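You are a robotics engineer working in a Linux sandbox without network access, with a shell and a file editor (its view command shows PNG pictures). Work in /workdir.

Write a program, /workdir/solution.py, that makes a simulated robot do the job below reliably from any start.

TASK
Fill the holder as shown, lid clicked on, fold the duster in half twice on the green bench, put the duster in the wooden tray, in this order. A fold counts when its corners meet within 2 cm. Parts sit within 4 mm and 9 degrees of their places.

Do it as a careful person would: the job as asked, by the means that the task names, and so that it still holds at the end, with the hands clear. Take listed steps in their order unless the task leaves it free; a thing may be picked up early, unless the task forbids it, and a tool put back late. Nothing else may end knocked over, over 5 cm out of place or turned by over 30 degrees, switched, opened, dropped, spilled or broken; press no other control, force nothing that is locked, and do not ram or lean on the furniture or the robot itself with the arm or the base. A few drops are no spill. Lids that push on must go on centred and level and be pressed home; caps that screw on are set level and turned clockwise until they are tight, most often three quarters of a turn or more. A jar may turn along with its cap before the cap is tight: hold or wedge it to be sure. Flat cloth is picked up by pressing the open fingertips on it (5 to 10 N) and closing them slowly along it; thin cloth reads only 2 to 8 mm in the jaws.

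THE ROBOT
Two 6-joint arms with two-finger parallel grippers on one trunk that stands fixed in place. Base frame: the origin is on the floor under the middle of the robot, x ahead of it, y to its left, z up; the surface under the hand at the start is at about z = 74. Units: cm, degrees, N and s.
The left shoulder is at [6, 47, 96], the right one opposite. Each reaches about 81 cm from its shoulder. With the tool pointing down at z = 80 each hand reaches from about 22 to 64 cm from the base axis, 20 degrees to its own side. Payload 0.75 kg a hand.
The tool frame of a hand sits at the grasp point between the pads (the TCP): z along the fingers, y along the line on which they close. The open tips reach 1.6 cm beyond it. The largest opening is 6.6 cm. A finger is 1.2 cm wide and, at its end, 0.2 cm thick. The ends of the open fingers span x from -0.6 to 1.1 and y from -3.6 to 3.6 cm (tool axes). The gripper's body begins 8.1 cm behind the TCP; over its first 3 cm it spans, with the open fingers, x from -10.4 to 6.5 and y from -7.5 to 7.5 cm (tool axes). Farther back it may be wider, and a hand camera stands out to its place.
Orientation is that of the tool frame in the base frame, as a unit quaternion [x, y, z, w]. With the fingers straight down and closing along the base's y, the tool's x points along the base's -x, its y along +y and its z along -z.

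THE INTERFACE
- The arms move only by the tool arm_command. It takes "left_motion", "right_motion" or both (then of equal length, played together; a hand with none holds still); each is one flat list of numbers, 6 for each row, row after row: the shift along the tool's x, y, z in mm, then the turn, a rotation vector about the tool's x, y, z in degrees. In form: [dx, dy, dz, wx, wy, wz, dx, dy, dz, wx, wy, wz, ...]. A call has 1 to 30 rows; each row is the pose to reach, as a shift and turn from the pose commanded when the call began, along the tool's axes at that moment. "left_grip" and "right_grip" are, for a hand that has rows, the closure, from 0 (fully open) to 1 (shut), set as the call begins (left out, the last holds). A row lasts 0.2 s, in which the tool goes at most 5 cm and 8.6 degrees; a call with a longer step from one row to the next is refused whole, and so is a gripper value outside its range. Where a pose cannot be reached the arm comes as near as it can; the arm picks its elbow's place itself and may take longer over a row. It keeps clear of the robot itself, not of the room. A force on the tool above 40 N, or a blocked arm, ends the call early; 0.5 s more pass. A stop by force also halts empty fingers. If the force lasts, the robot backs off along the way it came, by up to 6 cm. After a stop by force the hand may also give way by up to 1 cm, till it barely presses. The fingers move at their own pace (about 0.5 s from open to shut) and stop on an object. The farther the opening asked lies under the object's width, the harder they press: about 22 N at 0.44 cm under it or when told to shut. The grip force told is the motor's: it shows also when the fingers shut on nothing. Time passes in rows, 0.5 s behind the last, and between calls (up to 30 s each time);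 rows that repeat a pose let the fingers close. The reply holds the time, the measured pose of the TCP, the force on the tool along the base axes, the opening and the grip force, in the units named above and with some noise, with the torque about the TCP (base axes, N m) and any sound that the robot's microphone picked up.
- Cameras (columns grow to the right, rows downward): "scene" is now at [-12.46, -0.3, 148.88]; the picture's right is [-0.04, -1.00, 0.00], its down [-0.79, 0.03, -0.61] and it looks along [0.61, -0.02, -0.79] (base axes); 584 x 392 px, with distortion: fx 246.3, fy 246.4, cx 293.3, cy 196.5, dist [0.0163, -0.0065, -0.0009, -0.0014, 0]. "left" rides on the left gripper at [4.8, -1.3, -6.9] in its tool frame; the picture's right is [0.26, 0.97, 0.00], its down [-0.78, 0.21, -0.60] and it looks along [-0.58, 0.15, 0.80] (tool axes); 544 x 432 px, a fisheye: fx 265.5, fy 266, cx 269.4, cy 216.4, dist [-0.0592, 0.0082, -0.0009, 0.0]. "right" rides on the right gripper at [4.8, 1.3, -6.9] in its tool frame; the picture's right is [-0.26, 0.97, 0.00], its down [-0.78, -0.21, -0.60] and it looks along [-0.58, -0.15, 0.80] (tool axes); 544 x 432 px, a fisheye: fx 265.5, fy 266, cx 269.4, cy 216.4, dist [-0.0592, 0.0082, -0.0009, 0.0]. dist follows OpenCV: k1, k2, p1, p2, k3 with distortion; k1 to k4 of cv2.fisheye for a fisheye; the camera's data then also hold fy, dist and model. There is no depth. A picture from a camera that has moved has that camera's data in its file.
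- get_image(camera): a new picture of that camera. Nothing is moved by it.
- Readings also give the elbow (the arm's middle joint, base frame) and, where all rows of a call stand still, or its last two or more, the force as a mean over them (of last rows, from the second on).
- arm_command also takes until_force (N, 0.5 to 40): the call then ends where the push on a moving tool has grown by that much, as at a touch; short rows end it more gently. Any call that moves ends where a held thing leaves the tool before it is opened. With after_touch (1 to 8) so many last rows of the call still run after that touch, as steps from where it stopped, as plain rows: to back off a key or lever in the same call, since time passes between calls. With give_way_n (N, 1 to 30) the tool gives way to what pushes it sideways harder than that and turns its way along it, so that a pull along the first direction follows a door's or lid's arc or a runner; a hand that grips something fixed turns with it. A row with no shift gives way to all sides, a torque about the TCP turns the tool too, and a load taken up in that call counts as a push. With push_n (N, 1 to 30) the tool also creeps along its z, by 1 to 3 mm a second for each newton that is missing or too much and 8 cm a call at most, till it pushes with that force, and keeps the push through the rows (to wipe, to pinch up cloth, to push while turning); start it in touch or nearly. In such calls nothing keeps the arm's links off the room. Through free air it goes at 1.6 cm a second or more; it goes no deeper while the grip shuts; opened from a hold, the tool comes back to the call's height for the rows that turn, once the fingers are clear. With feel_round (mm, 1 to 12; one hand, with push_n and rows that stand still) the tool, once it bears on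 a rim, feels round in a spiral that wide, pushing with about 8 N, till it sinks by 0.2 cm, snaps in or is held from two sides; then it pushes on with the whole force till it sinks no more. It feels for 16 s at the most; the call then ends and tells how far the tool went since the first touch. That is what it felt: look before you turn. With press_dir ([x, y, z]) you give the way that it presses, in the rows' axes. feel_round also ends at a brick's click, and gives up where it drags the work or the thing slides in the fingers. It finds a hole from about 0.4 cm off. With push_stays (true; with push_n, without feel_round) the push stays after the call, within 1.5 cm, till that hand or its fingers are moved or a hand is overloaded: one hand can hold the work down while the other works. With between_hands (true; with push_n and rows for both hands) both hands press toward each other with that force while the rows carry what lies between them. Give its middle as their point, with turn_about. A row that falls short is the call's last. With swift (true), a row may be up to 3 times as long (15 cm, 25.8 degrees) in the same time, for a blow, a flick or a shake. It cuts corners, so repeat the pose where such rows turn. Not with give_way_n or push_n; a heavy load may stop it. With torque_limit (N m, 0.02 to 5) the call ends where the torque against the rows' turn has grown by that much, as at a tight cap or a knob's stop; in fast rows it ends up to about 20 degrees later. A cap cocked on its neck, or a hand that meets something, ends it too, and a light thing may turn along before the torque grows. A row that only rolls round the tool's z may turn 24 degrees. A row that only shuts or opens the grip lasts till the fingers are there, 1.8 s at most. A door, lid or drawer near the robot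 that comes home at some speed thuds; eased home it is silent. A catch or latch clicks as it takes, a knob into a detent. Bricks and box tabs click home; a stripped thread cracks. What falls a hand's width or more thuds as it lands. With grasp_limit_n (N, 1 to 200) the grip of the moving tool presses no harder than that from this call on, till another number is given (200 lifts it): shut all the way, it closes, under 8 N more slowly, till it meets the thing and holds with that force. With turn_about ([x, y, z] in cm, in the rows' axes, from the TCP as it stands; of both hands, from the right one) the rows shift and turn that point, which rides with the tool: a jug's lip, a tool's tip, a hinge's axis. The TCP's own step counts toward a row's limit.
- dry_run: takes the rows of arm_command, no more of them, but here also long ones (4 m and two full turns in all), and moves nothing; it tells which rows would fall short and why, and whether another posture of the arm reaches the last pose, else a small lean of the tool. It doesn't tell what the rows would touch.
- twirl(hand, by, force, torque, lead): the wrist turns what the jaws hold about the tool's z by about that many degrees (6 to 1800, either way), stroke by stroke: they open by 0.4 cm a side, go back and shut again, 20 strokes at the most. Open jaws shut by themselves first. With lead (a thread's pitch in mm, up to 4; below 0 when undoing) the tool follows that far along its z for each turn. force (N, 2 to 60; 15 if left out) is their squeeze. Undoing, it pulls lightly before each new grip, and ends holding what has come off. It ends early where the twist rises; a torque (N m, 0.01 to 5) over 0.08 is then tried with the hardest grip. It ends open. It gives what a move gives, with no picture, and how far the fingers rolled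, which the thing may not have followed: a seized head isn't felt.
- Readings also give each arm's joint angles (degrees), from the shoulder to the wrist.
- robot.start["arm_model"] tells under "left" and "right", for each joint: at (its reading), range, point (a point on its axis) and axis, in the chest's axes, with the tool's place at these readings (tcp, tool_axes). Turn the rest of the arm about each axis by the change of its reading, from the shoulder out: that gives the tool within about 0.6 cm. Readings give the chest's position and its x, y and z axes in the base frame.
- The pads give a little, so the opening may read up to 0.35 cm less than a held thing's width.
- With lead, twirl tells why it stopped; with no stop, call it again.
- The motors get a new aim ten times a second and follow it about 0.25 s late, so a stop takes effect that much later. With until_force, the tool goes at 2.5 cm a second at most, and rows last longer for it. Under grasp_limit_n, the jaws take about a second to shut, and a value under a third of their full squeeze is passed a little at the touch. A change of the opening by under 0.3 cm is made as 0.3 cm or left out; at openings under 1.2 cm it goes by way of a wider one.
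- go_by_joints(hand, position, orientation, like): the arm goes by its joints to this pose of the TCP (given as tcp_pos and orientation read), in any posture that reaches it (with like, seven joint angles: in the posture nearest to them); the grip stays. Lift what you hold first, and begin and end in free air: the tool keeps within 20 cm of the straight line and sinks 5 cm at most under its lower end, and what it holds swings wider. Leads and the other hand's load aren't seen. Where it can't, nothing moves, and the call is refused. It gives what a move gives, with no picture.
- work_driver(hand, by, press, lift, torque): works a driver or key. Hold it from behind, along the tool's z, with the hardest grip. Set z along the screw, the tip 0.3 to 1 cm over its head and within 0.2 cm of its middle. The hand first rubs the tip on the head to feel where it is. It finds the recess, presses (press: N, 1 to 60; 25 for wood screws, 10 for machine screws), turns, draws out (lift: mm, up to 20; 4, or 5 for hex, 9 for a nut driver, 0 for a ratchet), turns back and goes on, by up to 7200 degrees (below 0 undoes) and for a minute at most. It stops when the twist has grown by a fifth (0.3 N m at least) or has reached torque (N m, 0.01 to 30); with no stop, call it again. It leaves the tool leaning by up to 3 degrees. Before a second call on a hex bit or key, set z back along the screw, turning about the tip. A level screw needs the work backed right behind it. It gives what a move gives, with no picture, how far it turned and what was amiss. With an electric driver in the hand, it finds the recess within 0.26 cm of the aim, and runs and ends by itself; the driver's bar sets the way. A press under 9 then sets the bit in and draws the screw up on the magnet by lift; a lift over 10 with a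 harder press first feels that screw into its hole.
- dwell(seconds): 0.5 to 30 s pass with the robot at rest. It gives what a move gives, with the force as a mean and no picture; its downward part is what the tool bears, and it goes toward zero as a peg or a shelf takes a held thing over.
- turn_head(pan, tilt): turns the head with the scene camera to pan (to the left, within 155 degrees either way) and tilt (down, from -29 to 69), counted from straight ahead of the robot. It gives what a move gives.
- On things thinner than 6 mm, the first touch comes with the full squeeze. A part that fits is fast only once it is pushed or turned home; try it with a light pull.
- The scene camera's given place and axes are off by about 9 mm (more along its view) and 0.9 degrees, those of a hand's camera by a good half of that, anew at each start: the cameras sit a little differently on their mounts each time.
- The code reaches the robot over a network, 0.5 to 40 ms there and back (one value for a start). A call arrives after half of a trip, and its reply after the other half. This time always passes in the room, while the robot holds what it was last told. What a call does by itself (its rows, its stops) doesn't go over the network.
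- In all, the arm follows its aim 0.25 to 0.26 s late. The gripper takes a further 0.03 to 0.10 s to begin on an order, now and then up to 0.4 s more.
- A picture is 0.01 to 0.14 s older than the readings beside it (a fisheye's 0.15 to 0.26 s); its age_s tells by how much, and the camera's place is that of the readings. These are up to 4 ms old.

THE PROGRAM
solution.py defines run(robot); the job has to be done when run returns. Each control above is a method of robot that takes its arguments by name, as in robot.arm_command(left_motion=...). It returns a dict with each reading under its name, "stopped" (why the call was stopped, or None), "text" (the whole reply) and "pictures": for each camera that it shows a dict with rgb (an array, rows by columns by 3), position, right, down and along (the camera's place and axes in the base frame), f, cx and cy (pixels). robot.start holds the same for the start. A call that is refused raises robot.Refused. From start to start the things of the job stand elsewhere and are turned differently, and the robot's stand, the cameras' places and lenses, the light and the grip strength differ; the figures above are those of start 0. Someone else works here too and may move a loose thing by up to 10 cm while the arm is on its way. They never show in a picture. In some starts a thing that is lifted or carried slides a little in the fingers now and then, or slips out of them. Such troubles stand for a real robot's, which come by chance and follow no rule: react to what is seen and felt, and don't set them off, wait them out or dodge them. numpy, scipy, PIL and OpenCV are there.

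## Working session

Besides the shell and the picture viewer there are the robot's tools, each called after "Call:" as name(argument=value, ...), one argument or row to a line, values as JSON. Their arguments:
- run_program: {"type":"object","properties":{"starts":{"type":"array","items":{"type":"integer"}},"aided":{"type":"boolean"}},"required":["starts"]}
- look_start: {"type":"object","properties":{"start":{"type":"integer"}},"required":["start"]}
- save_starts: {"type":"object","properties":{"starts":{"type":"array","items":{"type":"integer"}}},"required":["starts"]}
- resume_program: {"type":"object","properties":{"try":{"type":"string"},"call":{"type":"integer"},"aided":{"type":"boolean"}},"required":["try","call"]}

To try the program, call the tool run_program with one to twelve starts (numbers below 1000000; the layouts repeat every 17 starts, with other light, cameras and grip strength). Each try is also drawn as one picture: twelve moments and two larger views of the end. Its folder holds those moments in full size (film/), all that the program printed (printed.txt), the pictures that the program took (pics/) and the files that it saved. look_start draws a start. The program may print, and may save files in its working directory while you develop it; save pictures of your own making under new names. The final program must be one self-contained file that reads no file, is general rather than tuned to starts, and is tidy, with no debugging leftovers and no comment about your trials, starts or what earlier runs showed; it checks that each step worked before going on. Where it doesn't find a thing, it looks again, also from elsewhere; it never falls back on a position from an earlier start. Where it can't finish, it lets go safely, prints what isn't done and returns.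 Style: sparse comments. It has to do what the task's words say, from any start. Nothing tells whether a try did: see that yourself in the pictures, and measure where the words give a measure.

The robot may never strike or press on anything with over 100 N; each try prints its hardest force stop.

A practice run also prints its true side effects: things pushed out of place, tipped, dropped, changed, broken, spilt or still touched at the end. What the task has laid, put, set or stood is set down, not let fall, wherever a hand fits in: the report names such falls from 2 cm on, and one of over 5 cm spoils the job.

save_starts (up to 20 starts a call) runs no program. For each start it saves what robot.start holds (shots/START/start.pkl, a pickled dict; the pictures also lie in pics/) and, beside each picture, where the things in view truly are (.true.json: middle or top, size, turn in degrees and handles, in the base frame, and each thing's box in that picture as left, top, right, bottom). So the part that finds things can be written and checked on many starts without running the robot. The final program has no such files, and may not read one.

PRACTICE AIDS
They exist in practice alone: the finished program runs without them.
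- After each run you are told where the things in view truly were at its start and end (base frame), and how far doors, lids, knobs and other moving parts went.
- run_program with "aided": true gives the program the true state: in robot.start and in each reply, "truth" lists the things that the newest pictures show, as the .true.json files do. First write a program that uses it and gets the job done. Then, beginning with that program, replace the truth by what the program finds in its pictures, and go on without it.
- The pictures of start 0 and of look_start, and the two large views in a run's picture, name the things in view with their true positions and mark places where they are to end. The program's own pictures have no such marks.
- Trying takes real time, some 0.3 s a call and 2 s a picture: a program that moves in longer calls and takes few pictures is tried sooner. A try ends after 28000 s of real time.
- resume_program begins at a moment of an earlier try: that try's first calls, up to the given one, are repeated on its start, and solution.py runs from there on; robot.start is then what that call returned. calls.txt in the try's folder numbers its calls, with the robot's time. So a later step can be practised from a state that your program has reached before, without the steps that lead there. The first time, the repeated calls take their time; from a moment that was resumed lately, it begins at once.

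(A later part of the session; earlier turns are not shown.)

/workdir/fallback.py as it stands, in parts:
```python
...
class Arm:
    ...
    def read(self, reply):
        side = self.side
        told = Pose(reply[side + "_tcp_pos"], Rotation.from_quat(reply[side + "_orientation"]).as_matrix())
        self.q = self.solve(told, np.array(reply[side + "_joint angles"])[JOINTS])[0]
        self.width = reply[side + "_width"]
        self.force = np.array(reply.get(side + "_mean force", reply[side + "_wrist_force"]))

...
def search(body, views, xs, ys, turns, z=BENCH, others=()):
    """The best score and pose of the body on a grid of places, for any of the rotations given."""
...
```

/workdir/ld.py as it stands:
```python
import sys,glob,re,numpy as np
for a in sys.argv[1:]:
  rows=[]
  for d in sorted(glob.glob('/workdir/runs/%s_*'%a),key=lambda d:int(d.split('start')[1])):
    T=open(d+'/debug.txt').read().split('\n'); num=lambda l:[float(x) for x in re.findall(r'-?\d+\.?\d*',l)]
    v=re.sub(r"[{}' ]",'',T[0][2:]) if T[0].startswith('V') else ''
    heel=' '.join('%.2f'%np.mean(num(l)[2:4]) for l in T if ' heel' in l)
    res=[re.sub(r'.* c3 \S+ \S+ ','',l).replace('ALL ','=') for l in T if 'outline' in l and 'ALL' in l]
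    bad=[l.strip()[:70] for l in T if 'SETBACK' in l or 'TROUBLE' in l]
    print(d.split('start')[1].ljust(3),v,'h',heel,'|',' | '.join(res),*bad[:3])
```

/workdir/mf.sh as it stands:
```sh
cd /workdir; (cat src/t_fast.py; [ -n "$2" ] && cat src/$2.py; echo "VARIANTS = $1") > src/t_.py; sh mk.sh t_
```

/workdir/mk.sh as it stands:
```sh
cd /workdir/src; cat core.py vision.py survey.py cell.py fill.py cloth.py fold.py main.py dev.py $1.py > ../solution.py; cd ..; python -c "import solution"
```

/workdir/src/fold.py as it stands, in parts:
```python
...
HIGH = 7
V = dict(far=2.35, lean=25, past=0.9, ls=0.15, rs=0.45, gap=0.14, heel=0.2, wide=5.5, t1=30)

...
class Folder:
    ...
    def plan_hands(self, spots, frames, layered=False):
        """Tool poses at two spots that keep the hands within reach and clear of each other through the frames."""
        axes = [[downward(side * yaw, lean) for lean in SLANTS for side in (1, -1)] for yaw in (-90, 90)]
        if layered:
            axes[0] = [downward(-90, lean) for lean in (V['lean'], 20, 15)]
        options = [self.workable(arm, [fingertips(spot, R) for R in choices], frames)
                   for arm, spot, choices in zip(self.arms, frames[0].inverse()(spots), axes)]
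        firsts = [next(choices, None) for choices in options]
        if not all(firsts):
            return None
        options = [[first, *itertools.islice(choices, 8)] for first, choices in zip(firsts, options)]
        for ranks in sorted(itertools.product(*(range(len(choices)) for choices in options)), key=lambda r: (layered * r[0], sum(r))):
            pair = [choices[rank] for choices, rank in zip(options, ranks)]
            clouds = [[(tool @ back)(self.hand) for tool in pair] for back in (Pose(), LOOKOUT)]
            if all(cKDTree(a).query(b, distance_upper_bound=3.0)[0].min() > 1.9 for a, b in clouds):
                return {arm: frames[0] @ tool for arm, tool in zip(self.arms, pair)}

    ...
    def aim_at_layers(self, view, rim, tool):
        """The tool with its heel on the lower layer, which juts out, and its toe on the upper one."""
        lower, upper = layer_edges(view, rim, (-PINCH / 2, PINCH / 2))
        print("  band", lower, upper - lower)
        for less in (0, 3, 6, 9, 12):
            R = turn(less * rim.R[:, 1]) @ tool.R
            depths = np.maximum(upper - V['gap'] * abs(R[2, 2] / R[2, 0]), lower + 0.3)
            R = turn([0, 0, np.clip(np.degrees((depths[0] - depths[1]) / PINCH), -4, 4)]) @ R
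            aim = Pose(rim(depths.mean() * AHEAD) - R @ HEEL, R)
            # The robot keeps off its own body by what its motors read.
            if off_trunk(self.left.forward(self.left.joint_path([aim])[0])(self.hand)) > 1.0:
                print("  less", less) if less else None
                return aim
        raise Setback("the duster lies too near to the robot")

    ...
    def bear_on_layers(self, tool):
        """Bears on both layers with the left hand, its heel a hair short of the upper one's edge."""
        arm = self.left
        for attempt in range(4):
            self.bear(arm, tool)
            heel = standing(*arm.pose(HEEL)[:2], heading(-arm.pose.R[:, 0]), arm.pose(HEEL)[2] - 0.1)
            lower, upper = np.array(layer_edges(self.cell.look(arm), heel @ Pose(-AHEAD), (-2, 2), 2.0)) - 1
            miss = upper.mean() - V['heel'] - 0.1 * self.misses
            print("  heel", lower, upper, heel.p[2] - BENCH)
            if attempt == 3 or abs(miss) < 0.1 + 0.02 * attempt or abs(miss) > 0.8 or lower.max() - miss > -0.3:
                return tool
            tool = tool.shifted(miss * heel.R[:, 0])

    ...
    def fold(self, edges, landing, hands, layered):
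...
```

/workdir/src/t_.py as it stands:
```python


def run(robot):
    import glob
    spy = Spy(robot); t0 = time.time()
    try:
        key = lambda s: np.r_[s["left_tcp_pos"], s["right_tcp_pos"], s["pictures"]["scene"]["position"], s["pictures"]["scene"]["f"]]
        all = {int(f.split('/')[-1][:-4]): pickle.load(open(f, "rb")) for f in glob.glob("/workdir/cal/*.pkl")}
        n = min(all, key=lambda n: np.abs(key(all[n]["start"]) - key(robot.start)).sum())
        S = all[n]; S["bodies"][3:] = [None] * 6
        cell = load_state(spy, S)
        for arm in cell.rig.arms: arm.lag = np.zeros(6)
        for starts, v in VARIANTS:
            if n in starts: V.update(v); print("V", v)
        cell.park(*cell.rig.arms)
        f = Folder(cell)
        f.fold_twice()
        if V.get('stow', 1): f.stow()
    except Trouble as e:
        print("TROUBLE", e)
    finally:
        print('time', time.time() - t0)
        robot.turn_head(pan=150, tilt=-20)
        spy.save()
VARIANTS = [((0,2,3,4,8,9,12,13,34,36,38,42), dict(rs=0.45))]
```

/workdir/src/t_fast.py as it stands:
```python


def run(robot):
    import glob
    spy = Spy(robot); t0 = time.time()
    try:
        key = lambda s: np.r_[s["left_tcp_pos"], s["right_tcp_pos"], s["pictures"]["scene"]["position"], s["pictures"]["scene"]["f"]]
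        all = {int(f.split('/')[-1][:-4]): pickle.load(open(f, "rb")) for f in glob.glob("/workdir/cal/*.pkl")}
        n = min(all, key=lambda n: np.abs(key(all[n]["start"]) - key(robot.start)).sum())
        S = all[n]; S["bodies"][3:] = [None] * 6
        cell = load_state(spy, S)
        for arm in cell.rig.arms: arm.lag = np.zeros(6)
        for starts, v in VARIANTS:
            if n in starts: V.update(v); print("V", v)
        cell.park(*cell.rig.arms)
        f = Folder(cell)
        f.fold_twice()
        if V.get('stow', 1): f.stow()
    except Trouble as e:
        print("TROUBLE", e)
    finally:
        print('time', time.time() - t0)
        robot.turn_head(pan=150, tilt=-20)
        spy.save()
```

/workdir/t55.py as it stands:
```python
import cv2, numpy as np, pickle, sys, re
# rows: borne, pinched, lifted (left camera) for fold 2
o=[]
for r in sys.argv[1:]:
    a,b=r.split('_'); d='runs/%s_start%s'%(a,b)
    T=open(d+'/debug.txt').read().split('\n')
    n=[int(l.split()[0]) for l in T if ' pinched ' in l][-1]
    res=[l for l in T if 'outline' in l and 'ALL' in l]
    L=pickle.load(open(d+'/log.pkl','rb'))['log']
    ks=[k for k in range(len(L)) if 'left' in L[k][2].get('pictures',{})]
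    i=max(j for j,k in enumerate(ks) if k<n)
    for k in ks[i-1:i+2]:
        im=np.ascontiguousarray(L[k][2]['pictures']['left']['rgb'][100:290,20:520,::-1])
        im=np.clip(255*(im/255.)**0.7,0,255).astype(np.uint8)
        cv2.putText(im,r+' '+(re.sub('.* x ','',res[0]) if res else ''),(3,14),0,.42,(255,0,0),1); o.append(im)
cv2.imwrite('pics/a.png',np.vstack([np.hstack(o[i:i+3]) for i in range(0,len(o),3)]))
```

```bash
cd /workdir && python - <<'E'
s=open('src/fold.py').read()
def rep(a,b):
    global s
    assert s.count(a)==1,(s.count(a),a); s=s.replace(a,b)
rep("for lean in (V['lean'], 20, 15)]","for lean in (V['lean'], 15, 20, 25)]")
rep("upper - V['gap'] * abs(R[2, 2] / R[2, 0]), lower + 0.3)","upper - V['heel'] - 0.1, lower + 0.3)")
rep("rs=0.45, gap=0.14, heel=0.2","rs=0.3, heel=0.33")
rep("abs(miss) < 0.1 + 0.02 * attempt","abs(miss) < 0.12 + 0.03 * attempt")
open('src/fold.py','w').write(s)
s=open('ld.py').read()
s=s.replace("    bad=[","    v+=' '+''.join(re.sub(r'.*\\] \\[|[ \\]]','',l) for l in T[3:] if l.startswith('plan') and not re.search(r'\\(-[89]\\d',l))[-14:]\n    bad=[")
open('ld.py','w').write(s)
E
sh mf.sh "[((0,3,8,12,36,38), dict(lean=12,heel=0.58,stow=0)),((2,4,9,13,34,42), dict(lean=12,heel=0.42,stow=0))]"; grep -v "^ *bear" runs/120_start36/debug.txt | cut -c1-150 | sed -n '8,40p'
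```

```text
plan [-3.  0.  0.] [31.6 -5.5 74. ] [(-88, 18), (92, 0)]
44 outline area 1201 ext 34.4 33.8 c3 69.0 8.6 c0 -34.2 -0.7 c1-2 -34.2 -0.7 c2 1.5 -34.3
plan [0. 0. 0.] [31.6 -5.5 74. ] [(-87, 18), (93, 0)]
  rim [52.62  7.63] ends 2 0.14
  rim [ 53.61 -26.62] ends 2 0.3
60 pinched c3 67.0 8.5 c0 -29.9 -0.5 c1-2 -29.8 -0.6 c2 1.4 -34.3 w 0.7 0.21
64 hanging c3 25.6 11.0 c0 0 1.2 c1-2 -0.6 0.7 c2 1.3 -33.8 w 0.2 0.21
72 outline area 629 ext 17.3 34.3 c3 29.9 11.3 c0 -0.1 0.9 c1-2 -0.1 0.8 c2 0.4 -34.3
plan [0. 0. 0.] [30.9 -8.  74. ] [(1, 25), (1, 0)]
  rim [29.28 -5.38] ends 2 0.68
  rim [46.63 -5.49] ends 2 0.45
  band [3.49 3.27] [0. 0.]
  heel [1.34 1.89] [1.34 1.89] 0.06
92 pinched c3 30.4 10.8 c0 -0.6 -0.6 c1-2 -1.3 2.3 c2 1.4 -33.2 w 0.2 0.2
  lifted 0.09 [ 0.02  0.04 -0.79]
97 hanging c3 31.7 -13.0 c0 -5.2 13.3 c1-2 -2.1 20.7 c2 -4.6 -8.6 w 0.2 0.2
106 outline area 410 ext 19.8 19.3 c3 28.2 -16.1 c0 1.9 17.2 c1-2 6.7 20.4 c2 -4.4 -3.6
inside 49.47 [-10.94  36.62] -10.61
tow [36.44 -9.56 74.  ] 9.98 [(83, 0)] 20.0
120 gripped c3 28.2 -16.1 c0 1.9 17.2 c1-2 6.7 20.6 c2 -4.4 -3.7 w 3.29 0.16
123 towed c3 38.4 -35.7 c0 17.8 -1.2 c1-2 20.6 -2.7 c2 -3.6 1.0
130 outline area 377 ext 19.4 17.7 c3 38.4 -35.7 c0 17.8 -1.2 c1-2 20.6 -2.7 c2 -3.6 1.0
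inside 12.22 [0.78 0.69] -4.32
TROUBLE the folded duster lies where the hand can't draw it into the tray
time 339.72
```

Call:
run_program(
  starts=[0,2,3,4,8,9,12,13,34,36,38,42],
  aided=true,
)

```text
start 0: the program ran to its end; ended at 155 s after 75 calls; force stops 0; side effects: none; picture: runs/121_start0/film.png
truly, at the start (base frame, cm): polish tin middle [42.6, 28.0, 76.1], turned -127.0 degrees; lemon oil bottle middle [49.0, 45.1, 78.7], turned 162.0 degrees; round wax brush middle [49.6, 22.2, 79.6], turned -173.0 degrees; pale filler stick middle [43.6, 42.2, 77.1], turned 76.0 degrees; dark filler stick middle [29.1, 27.3, 77.1], turned -91.0 degrees; red lid middle [39.0, 18.1, 74.6], turned 103.0 degrees; duster middle [49.1, -3.8, 74.0], its own corners [[31.6, 14.1, 74.1], [31.5, -20.2, 74.1], [65.7, -21.0, 74.1], [65.8, 13.4, 74.1]], 100% lying open; green bench top [65.0, -3.0, 74.0], turned -90.0 degrees; wooden tray top [45.5, -36.4, 74.5], turned -105.0 degrees; wooden tray middle [45.5, -36.4, 75.5], turned -105.0 degrees; leaflet middle [80.7, 25.6, 87.3], turned -107.0 degrees
truly, at the end (base frame, cm): polish tin middle [42.6, 28.0, 76.1], turned -127.0 degrees; lemon oil bottle middle [49.0, 45.1, 78.7], turned 162.0 degrees; pale filler stick middle [43.6, 42.2, 77.1], turned 76.0 degrees; dark filler stick middle [29.1, 27.3, 77.1], turned -91.0 degrees; red lid middle [39.0, 18.1, 74.6], turned 103.0 degrees; duster middle [37.4, -8.4, 74.5], its own corners [[29.8, 0.2, 74.1], [30.0, 0.6, 74.3], [29.4, -0.1, 74.3], [29.6, -0.7, 74.2]], 27% lying open; wooden tray top [45.5, -36.4, 74.5], turned -105.0 degrees; wooden tray middle [45.5, -36.4, 75.5], turned -105.0 degrees

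start 2: the program ran to its end; ended at 194 s after 94 calls; force stops 0; side effects: none; picture: runs/121_start2/film.png
truly, at the start (base frame, cm): polish tin middle [53.2, 21.0, 76.1], turned 99.0 degrees; lemon oil bottle middle [38.3, 22.6, 78.7], turned 89.0 degrees; round wax brush middle [40.6, 45.1, 79.6], turned -74.0 degrees; pale filler stick middle [47.9, 21.5, 77.1], turned 169.0 degrees; dark filler stick middle [48.9, 38.5, 77.1], turned 12.0 degrees; red lid middle [37.9, 31.0, 74.6], turned 60.0 degrees; duster middle [56.7, -9.5, 74.0], its own corners [[38.9, 8.1, 74.1], [39.5, -26.3, 74.1], [73.6, -26.3, 74.1], [73.1, 8.0, 74.1]], 100% lying open; green bench top [70.0, -8.0, 74.0], turned -90.0 degrees; wooden tray top [47.2, -46.2, 74.5], turned -80.0 degrees
truly, at the end (base frame, cm): polish tin middle [53.2, 21.0, 76.1], turned 99.0 degrees; lemon oil bottle middle [38.3, 22.6, 78.7], turned 89.0 degrees; round wax brush middle [40.6, 45.1, 79.6], turned -74.0 degrees; pale filler stick middle [47.9, 21.5, 77.1], turned 169.0 degrees; dark filler stick middle [48.9, 38.5, 77.1], turned 12.0 degrees; red lid middle [37.9, 31.0, 74.6], turned 60.0 degrees; duster middle [38.3, -8.7, 74.6], its own corners [[30.6, 0.4, 74.1], [30.6, -0.9, 74.4], [29.9, -1.0, 74.3], [30.0, -1.0, 74.2]], 27% lying open; wooden tray middle [47.2, -46.2, 75.5], turned -80.0 degrees

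start 3: the program ran to its end; ended at 143 s after 69 calls; force stops 0; side effects: none; picture: runs/121_start3/film.png
truly, at the start (base frame, cm): polish tin middle [36.4, 29.0, 76.1], turned -5.0 degrees; lemon oil bottle middle [26.7, 48.6, 78.7], turned 24.0 degrees; round wax brush middle [24.7, 40.5, 79.6], turned -137.0 degrees; pale filler stick middle [30.2, 33.5, 77.1], turned -83.0 degrees; dark filler stick middle [39.6, 57.8, 77.1], turned -53.0 degrees; red lid middle [27.3, 26.4, 74.6], turned 106.0 degrees; duster middle [39.9, 1.3, 74.0], its own corners [[20.8, 17.4, 74.1], [24.1, -16.8, 74.1], [58.1, -14.1, 74.1], [54.8, 20.0, 74.1]], 100% lying open; green bench top [60.0, 2.0, 74.0], turned -90.0 degrees; wooden tray middle [47.4, -35.8, 75.5], turned -75.0 degrees
truly, at the end (base frame, cm): polish tin middle [36.4, 29.0, 76.1], turned -5.0 degrees; red lid middle [27.3, 26.4, 74.6], turned 106.0 degrees; duster middle [34.5, -12.6, 75.1], its own corners [[29.9, 1.5, 74.1], [31.7, 1.5, 74.1], [26.4, -20.6, 75.3], [31.4, -17.9, 74.1]], 33% lying open; green bench top [60.0, 2.0, 74.0], turned -90.0 degrees; wooden tray top [47.4, -35.8, 74.5], turned -75.0 degrees; wooden tray middle [47.4, -35.8, 75.5], turned -75.0 degrees

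start 4: the program ran to its end; ended at 147 s after 71 calls; force stops 0; side effects: none; picture: runs/121_start4/film.png
truly, at the start (base frame, cm): polish tin middle [45.1, 20.2, 76.1], turned 174.0 degrees; lemon oil bottle middle [28.2, 36.7, 78.7], turned 114.0 degrees; round wax brush middle [55.0, 48.4, 79.6], turned 48.0 degrees; pale filler stick middle [42.3, 38.7, 77.1], turned -110.0 degrees; dark filler stick middle [47.3, 27.7, 77.1], turned 65.0 degrees; red lid middle [36.2, 23.6, 74.6], turned 104.0 degrees; duster middle [43.7, -6.0, 74.0], its own corners [[26.7, 12.4, 74.1], [25.7, -22.0, 74.1], [59.9, -23.5, 74.1], [60.7, 10.7, 74.1]], 100% lying open; green bench top [65.0, -3.0, 74.0], turned -90.0 degrees; wooden tray top [55.1, -39.1, 74.5], turned -94.0 degrees
truly, at the end (base frame, cm): polish tin middle [45.1, 20.2, 76.1], turned 174.0 degrees; round wax brush middle [55.0, 48.4, 79.6], turned 48.0 degrees; pale filler stick middle [42.3, 38.7, 77.1], turned -110.0 degrees; dark filler stick middle [47.3, 27.7, 77.1], turned 65.0 degrees; red lid middle [36.2, 23.6, 74.6], turned 104.0 degrees; duster middle [36.8, -8.7, 74.4], its own corners [[29.2, 0.6, 74.1], [29.3, -0.4, 74.4], [28.6, -1.0, 74.2], [28.8, -0.5, 74.2]], 27% lying open; green bench top [65.0, -3.0, 74.0], turned -90.0 degrees; wooden tray top [55.1, -39.1, 74.5], turned -94.0 degrees; wooden tray middle [55.1, -39.1, 75.5], turned -94.0 degrees

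start 8: the program ran to its end; ended at 226 s after 118 calls; force stops 0; side effects: none; picture: runs/121_start8/film.png
truly, at the start (base frame, cm): polish tin middle [40.7, 20.7, 76.1], turned -104.0 degrees; lemon oil bottle middle [41.3, 39.5, 78.7], turned -97.0 degrees; round wax brush middle [49.6, 29.5, 79.6], turned 103.0 degrees; pale filler stick middle [37.8, 32.3, 77.1], turned 117.0 degrees; dark filler stick middle [56.9, 46.0, 77.1], turned -82.0 degrees; red lid middle [29.5, 40.2, 74.6], turned 76.0 degrees; duster middle [47.6, -4.9, 74.0], its own corners [[30.5, 13.4, 74.1], [29.7, -20.9, 74.1], [63.8, -22.4, 74.1], [64.6, 11.8, 74.1]], 100% lying open; green bench top [65.0, -3.0, 74.0], turned -90.0 degrees; wooden tray top [55.9, -43.3, 74.5], turned -63.0 degrees
truly, at the end (base frame, cm): polish tin middle [40.7, 20.7, 76.1], turned -104.0 degrees; lemon oil bottle middle [41.3, 39.5, 78.7], turned -97.0 degrees; round wax brush middle [49.6, 29.5, 79.6], turned 103.0 degrees; pale filler stick middle [37.8, 32.3, 77.1], turned 117.0 degrees; dark filler stick middle [56.9, 46.0, 77.1], turned -82.0 degrees; duster middle [35.9, -10.8, 75.1], its own corners [[31.1, 2.4, 74.1], [28.5, -1.4, 74.1], [25.0, -13.8, 74.1], [26.3, -15.9, 74.1]], 29% lying open; wooden tray middle [55.9, -43.3, 75.5], turned -63.0 degrees

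start 9: the program ran to its end; ended at 141 s after 67 calls; force stops 0; side effects: none; picture: runs/121_start9/film.png
truly, at the start (base frame, cm): polish tin middle [40.1, 29.4, 76.1], turned 36.0 degrees; lemon oil bottle middle [41.5, 17.8, 78.7], turned 180.0 degrees; round wax brush middle [41.0, 39.8, 79.6], turned -85.0 degrees; pale filler stick middle [32.5, 30.5, 77.1], turned -55.0 degrees; dark filler stick middle [47.7, 43.1, 77.1], turned 42.0 degrees; red lid middle [41.7, 47.8, 74.6], turned 80.0 degrees; duster middle [44.3, -3.4, 74.0], its own corners [[25.5, 13.2, 74.1], [28.0, -21.1, 74.1], [62.2, -19.3, 74.1], [59.7, 15.0, 74.1]], 100% lying open; green bench top [65.0, -3.0, 74.0], turned -90.0 degrees; wooden tray top [55.9, -44.2, 74.5], turned -75.0 degrees
truly, at the end (base frame, cm): polish tin middle [40.1, 29.4, 76.1], turned 36.0 degrees; round wax brush middle [41.0, 39.8, 79.6], turned -85.0 degrees; pale filler stick middle [32.5, 30.5, 77.1], turned -55.0 degrees; dark filler stick middle [47.7, 43.1, 77.1], turned 42.0 degrees; red lid middle [41.7, 47.8, 74.6], turned 80.0 degrees; duster middle [37.0, -8.4, 74.7], its own corners [[29.2, 0.2, 74.1], [29.4, -0.4, 74.4], [29.0, -0.4, 74.3], [29.2, 0.0, 74.2]], 26% lying open; wooden tray middle [55.9, -44.2, 75.5], turned -75.0 degrees

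start 12: the program ran to its end; ended at 147 s after 73 calls; force stops 0; side effects: none; picture: runs/121_start12/film.png
truly, at the start (base frame, cm): polish tin middle [27.4, 36.7, 76.1], turned -134.0 degrees; lemon oil bottle middle [26.7, 26.8, 78.7], turned 75.0 degrees; round wax brush middle [38.6, 44.1, 79.6], turned 120.0 degrees; pale filler stick middle [32.4, 51.0, 77.1], turned -79.0 degrees; dark filler stick middle [37.2, 35.7, 77.1], turned 15.0 degrees; red lid middle [31.7, 19.6, 74.6], turned 16.0 degrees; duster middle [40.2, -0.9, 74.0], its own corners [[23.2, 17.5, 74.1], [22.2, -16.9, 74.1], [56.4, -18.5, 74.1], [57.2, 15.8, 74.1]], 100% lying open; green bench top [60.0, -3.0, 74.0], turned -90.0 degrees; wooden tray top [51.3, -44.4, 74.5], turned -96.0 degrees
truly, at the end (base frame, cm): lemon oil bottle middle [26.7, 26.8, 78.7], turned 75.0 degrees; round wax brush middle [38.6, 44.1, 79.6], turned 120.0 degrees; dark filler stick middle [37.2, 35.7, 77.1], turned 15.0 degrees; red lid middle [31.7, 19.6, 74.6], turned 16.0 degrees; duster middle [36.9, -8.3, 74.4], its own corners [[29.5, 0.7, 74.1], [28.8, -0.1, 74.4], [28.6, -0.6, 74.3], [28.6, -0.5, 74.2]], 27% lying open; wooden tray top [51.3, -44.4, 74.5], turned -96.0 degrees; wooden tray middle [51.3, -44.4, 75.5], turned -96.0 degrees

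start 13: the program ran to its end; ended at 142 s after 69 calls; force stops 0; side effects: none; picture: runs/121_start13/film.png
truly, at the start (base frame, cm): polish tin middle [45.0, 33.1, 76.1], turned -153.0 degrees; lemon oil bottle middle [44.9, 61.3, 78.7], turned 135.0 degrees; round wax brush middle [48.6, 40.9, 79.6], turned -35.0 degrees; pale filler stick middle [49.1, 54.9, 77.1], turned -142.0 degrees; dark filler stick middle [36.3, 27.8, 77.1], turned -67.0 degrees; red lid middle [33.7, 49.2, 74.6], turned 39.0 degrees; duster middle [43.5, 4.9, 74.0], its own corners [[26.9, 23.7, 74.1], [25.1, -10.6, 74.1], [59.2, -13.1, 74.1], [61.0, 21.2, 74.1]], 100% lying open; green bench top [65.0, 7.0, 74.0], turned -90.0 degrees; wooden tray top [48.6, -33.5, 74.5], turned -78.0 degrees; wooden tray middle [48.6, -33.5, 75.5], turned -78.0 degrees
truly, at the end (base frame, cm): polish tin middle [45.0, 33.1, 76.1], turned -153.0 degrees; lemon oil bottle middle [44.9, 61.3, 78.7], turned 135.0 degrees; round wax brush middle [48.6, 40.9, 79.6], turned -35.0 degrees; pale filler stick middle [49.1, 54.9, 77.1], turned -142.0 degrees; dark filler stick middle [36.3, 27.8, 77.1], turned -67.0 degrees; red lid middle [33.7, 49.2, 74.6], turned 39.0 degrees; duster middle [37.4, -8.3, 74.8], its own corners [[29.4, -0.8, 74.1], [29.7, 0.2, 74.4], [28.9, 0.2, 74.1], [29.3, -1.3, 74.1]], 26% lying open; green bench top [65.0, 7.0, 74.0], turned -90.0 degrees; wooden tray top [48.6, -33.5, 74.5], turned -78.0 degrees; wooden tray middle [48.6, -33.5, 75.5], turned -78.0 degrees

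start 34: the program ran to its end; ended at 148 s after 70 calls; force stops 0; side effects: none; picture: runs/121_start34/film.png
truly, at the start (base frame, cm): polish tin middle [42.6, 28.0, 76.1], turned -127.0 degrees; lemon oil bottle middle [49.0, 45.1, 78.7], turned 162.0 degrees; round wax brush middle [49.6, 22.2, 79.6], turned -173.0 degrees; pale filler stick middle [43.6, 42.2, 77.1], turned 76.0 degrees; dark filler stick middle [29.1, 27.3, 77.1], turned -91.0 degrees; red lid middle [39.0, 18.1, 74.6], turned 103.0 degrees; duster middle [49.1, -3.8, 74.0], its own corners [[31.6, 14.1, 74.1], [31.5, -20.2, 74.1], [65.7, -21.0, 74.1], [65.8, 13.4, 74.1]], 100% lying open; green bench top [65.0, -3.0, 74.0], turned -90.0 degrees; wooden tray top [45.5, -36.4, 74.5], turned -105.0 degrees; leaflet middle [80.7, 25.6, 87.3], turned -107.0 degrees
truly, at the end (base frame, cm): polish tin middle [42.6, 28.0, 76.1], turned -127.0 degrees; lemon oil bottle middle [49.0, 45.1, 78.7], turned 162.0 degrees; pale filler stick middle [43.6, 42.2, 77.1], turned 76.0 degrees; dark filler stick middle [29.1, 27.3, 77.1], turned -91.0 degrees; red lid middle [39.0, 18.1, 74.6], turned 103.0 degrees; duster middle [37.8, -8.7, 74.9], its own corners [[30.2, -0.4, 74.1], [30.4, -0.6, 74.4], [29.5, -0.2, 74.2], [29.5, -1.6, 74.1]], 26% lying open; wooden tray top [45.5, -36.4, 74.5], turned -105.0 degrees; wooden tray middle [45.5, -36.4, 75.5], turned -105.0 degrees

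start 36: the program ran to its end; ended at 272 s after 134 calls; force stops 0; side effects: none; picture: runs/121_start36/film.png
truly, at the start (base frame, cm): polish tin middle [53.2, 21.0, 76.1], turned 99.0 degrees; lemon oil bottle middle [38.3, 22.6, 78.7], turned 89.0 degrees; round wax brush middle [40.6, 45.1, 79.6], turned -74.0 degrees; pale filler stick middle [47.9, 21.5, 77.1], turned 169.0 degrees; dark filler stick middle [48.9, 38.5, 77.1], turned 12.0 degrees; red lid middle [37.9, 31.0, 74.6], turned 60.0 degrees; duster middle [56.7, -9.5, 74.0], its own corners [[38.9, 8.1, 74.1], [39.5, -26.3, 74.1], [73.6, -26.3, 74.1], [73.1, 8.0, 74.1]], 100% lying open; green bench top [70.0, -8.0, 74.0], turned -90.0 degrees; wooden tray top [47.2, -46.2, 74.5], turned -80.0 degrees; wooden tray middle [47.2, -46.2, 75.5], turned -80.0 degrees
truly, at the end (base frame, cm): lemon oil bottle middle [38.3, 22.6, 78.7], turned 89.0 degrees; round wax brush middle [40.6, 45.1, 79.6], turned -74.0 degrees; dark filler stick middle [48.9, 38.5, 77.1], turned 12.0 degrees; red lid middle [37.9, 31.0, 74.6], turned 60.0 degrees; duster middle [38.8, -10.3, 74.8], its own corners [[33.3, -0.5, 74.1], [31.2, -1.8, 74.2], [29.3, -3.2, 74.1], [33.7, -0.3, 74.2]], 28% lying open; wooden tray middle [47.2, -46.2, 75.5], turned -80.0 degrees

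start 38: the program ran to its end; ended at 143 s after 66 calls; force stops 0; side effects: none; picture: runs/121_start38/film.png
truly, at the start (base frame, cm): polish tin middle [45.1, 20.2, 76.1], turned 174.0 degrees; lemon oil bottle middle [28.3, 36.7, 78.7], turned 114.0 degrees; round wax brush middle [55.0, 48.4, 79.6], turned 48.0 degrees; pale filler stick middle [42.3, 38.7, 77.1], turned -110.0 degrees; dark filler stick middle [47.3, 27.7, 77.1], turned 65.0 degrees; red lid middle [36.2, 23.6, 74.6], turned 104.0 degrees; duster middle [43.7, -6.0, 74.0], its own corners [[26.7, 12.4, 74.1], [25.7, -22.0, 74.1], [59.9, -23.6, 74.1], [60.7, 10.7, 74.1]], 100% lying open; green bench top [65.0, -3.0, 74.0], turned -90.0 degrees; wooden tray top [55.1, -39.1, 74.5], turned -94.0 degrees
truly, at the end (base frame, cm): pale filler stick middle [42.3, 38.7, 77.1], turned -110.0 degrees; red lid middle [36.2, 23.6, 74.6], turned 104.0 degrees; duster middle [36.6, -8.7, 74.8], its own corners [[28.9, -2.0, 74.1], [28.4, -1.1, 74.3], [28.9, 0.4, 74.1], [28.7, -1.0, 74.1]], 27% lying open; wooden tray middle [55.1, -39.1, 75.5], turned -94.0 degrees

start 42: the program ran to its end; ended at 146 s after 69 calls; force stops 0; side effects: none; picture: runs/121_start42/film.png
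truly, at the start (base frame, cm): polish tin middle [40.7, 20.7, 76.1], turned -104.0 degrees; lemon oil bottle middle [41.3, 39.5, 78.7], turned -97.0 degrees; round wax brush middle [49.6, 29.5, 79.6], turned 103.0 degrees; pale filler stick middle [37.8, 32.3, 77.1], turned 117.0 degrees; dark filler stick middle [56.9, 46.0, 77.1], turned -82.0 degrees; red lid middle [29.5, 40.2, 74.6], turned 76.0 degrees; duster middle [47.6, -4.9, 74.0], its own corners [[30.5, 13.4, 74.1], [29.7, -20.9, 74.1], [63.8, -22.4, 74.1], [64.6, 11.9, 74.1]], 100% lying open; green bench top [65.0, -3.0, 74.0], turned -90.0 degrees; wooden tray top [55.9, -43.3, 74.5], turned -63.0 degrees
truly, at the end (base frame, cm): duster middle [36.8, -9.0, 74.7], its own corners [[29.8, 0.6, 74.1], [29.4, -0.9, 74.4], [28.9, -1.3, 74.3], [29.3, -0.6, 74.2]], 28% lying open; wooden tray middle [55.9, -43.3, 75.5], turned -63.0 degrees
```

```bash
cd /workdir; python ld.py 121
```

```text
0   lean:12,heel:0.58,stow:0 (-1,20),(-1,0) h 0.25 0.60 | x 0.2 0.4 -0.2 y 0.9 1.3 0.6 =1.4
2   lean:12,heel:0.42,stow:0 (2,20),(2,0) h 0.50 | x 0.6 0.6 -0.1 y 1.4 0.1 0 =1.6
3   lean:12,heel:0.58,stow:0 (0,20),(0,0) h 0.65 | 
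4   lean:12,heel:0.42,stow:0 (0,15),(0,0) h 0.40 | x 0.4 0.5 -0.2 y 1.1 0.1 -0.5 =1.7
8   lean:12,heel:0.58,stow:0 (-3,15),(-3,0) h 0.80 0.40 0.55 -0.91 | x 11.1 7.3 -0.5 y 15.3 12.7 2.4 =18.9 SETBACK the duster is not in both hands
9   lean:12,heel:0.42,stow:0 (1,15),(1,0) h 0.50 | x 0 0.2 -0.2 y 0.2 -0.4 -0.4 =0.7
12  lean:12,heel:0.58,stow:0 (1,12),(1,0) h 0.60 | x 0.9 0.2 0 y 1.2 0.4 -0.1 =1.6
13  lean:12,heel:0.42,stow:0 (0,15),(0,0) h 0.55 0.45 | x 0.1 0.4 -0.4 y 0.5 1.5 1.5 =1.6
34  lean:12,heel:0.42,stow:0 (1,20),(1,5) h 0.20 0.35 | x 0.7 0.9 0 y 1.2 1.0 1.4 =1.4
36  lean:12,heel:0.58,stow:0 0)(1,20),(1,0) h 0.75 0.55 -1.54 | x -0.4 -2.5 -4.4 y -0.2 -1.5 -2.9 =5.3 SETBACK the duster is not in both hands
38  lean:12,heel:0.58,stow:0 (1,20),(1,0) h 0.50 | x 0.2 -0.3 0.2 y -1.0 -0.1 1.4 =2.4
42  lean:12,heel:0.42,stow:0 (1,15),(1,0) h 0.50 | x 0.5 0.1 -0.4 y 1.2 -0.3 -0.7 =2.1
```

```bash
cd /workdir && for s in 3 8 36; do echo == $s; grep -v "^ *rim\|^plan" runs/121_start$s/debug.txt | sed -n '/c0 -0/,$p' | sed -n '2,22p' | cut -c1-140; done; sed -i "s/n=\[int(l.split()\[0\]) for l in T if ' pinched ' in l\]\[-1\]/n=[int(l.split()[0]) for l in T if ' pinched ' in l][1]/" t55.py; python t55.py 121_3 121_8 121_36 121_38 121_9 121_12
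```

```text
== 3
30 outline area 624 ext 17.0 34.3 c3 30 13.4 c0 -0.2 0.9 c1-2 -0.3 0.8 c2 -0.8 -34.3
  band [0.12 0.05] [1.4  1.74]
   bear 0 [-0.09 -0.11  0.24] tilt -0.03 F [-1.44  2.54  8.96]
  heel [-0.8 -1.1] [0.65 0.65] 0.14
   bear 1 [-0.17  0.12  0.01] tilt 0.17 F [ 0.66  1.01 10.69]
53 pinched c3 29.4 11.3 c0 0.3 1.2 c1-2 -0.5 1.5 c2 -0.3 -30.1 w 0.88 0.16
  lifted 0.07 [ 0.02  0.05 -0.93]
58 hanging c3 30.9 -17.1 c0 -9.7 16.1 c1-2 -3.9 19.5 c2 -6.1 -3.2 w 0.84 0.16
68 outline area 388 ext 18.0 19.8 c3 31.4 -17.9 c0 -1.5 19.4 c1-2 5.3 22.1 c2 -5.0 -2.7
time 240.8
== 8
32 outline area 630 ext 17.4 34.0 c3 30.6 11.8 c0 -0.4 0.7 c1-2 0 0.6 c2 -1.0 -34.3
  band [0.11 0.12] [1.36 1.61]
   bear 0 [-0.18  0.1   0.13] tilt -0.04 F [ 0.66 -1.01  4.68]
  heel [-0.6  -0.85] [0.76 0.84] 0.03
   bear 1 [-0.04  0.09  0.16] tilt 0.1 F [-1.04  1.66  6.37]
  heel [-0.94 -1.2 ] [0.36 0.44] 0.06
   bear 1 [-0.02  0.06  0.14] tilt -0.03 F [ 0.89 -2.21  7.09]
  heel [-0.83 -1.1 ] [0.51 0.59] 0.04
   bear 2 [-0.08 -0.07 -0.01] tilt 0.11 F [-0.03 -0.13  5.69]
71 pinched c3 30.2 10.2 c0 0 0.9 c1-2 0 0.2 c2 -1.8 -30 w 0.2 0.73
   #72 'stopped in row 3 (right hand): the held thing left the tool 
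  SETBACK the duster is not in both hands
   #75 {'left hand out of reach, approached as far as the arm can': 'row 3 (row 3: the arm would meet the other arm; short by 0.9 cm and 0.0
   #76 {'left hand out of reach, approached as far as the arm can': 'row 1 (row 1: the arm would meet the other arm; short by 1.6 cm and 0.0
83 outline area 586 ext 17.3 32.8 c3 31.1 12.1 c0 -0.7 0.3 c1-2 0 0.2 c2 -2.9 -32.4
  band [ 0.1 -0.1] [1.03 1.87]
   bear 1 [-0.02  0.04  0.16] tilt 0.04 F [-0.05 -0.31  7.71]
  heel [-0.65 -1.17] [-0.65 -1.17] 0.06
   bear 0 [-0.01 -0.08 -0.04] tilt 0.01 F [-1.4  -1.81  5.82]
102 pinched c3 31.0 11.2 c0 -1.7 -1.0 c1-2 0.2 -0.2 c2 -2.5 -29.8 w 0.99 0.26
  lifted 0.0 [ 0.03  0.04 -1.14]
== 36
```

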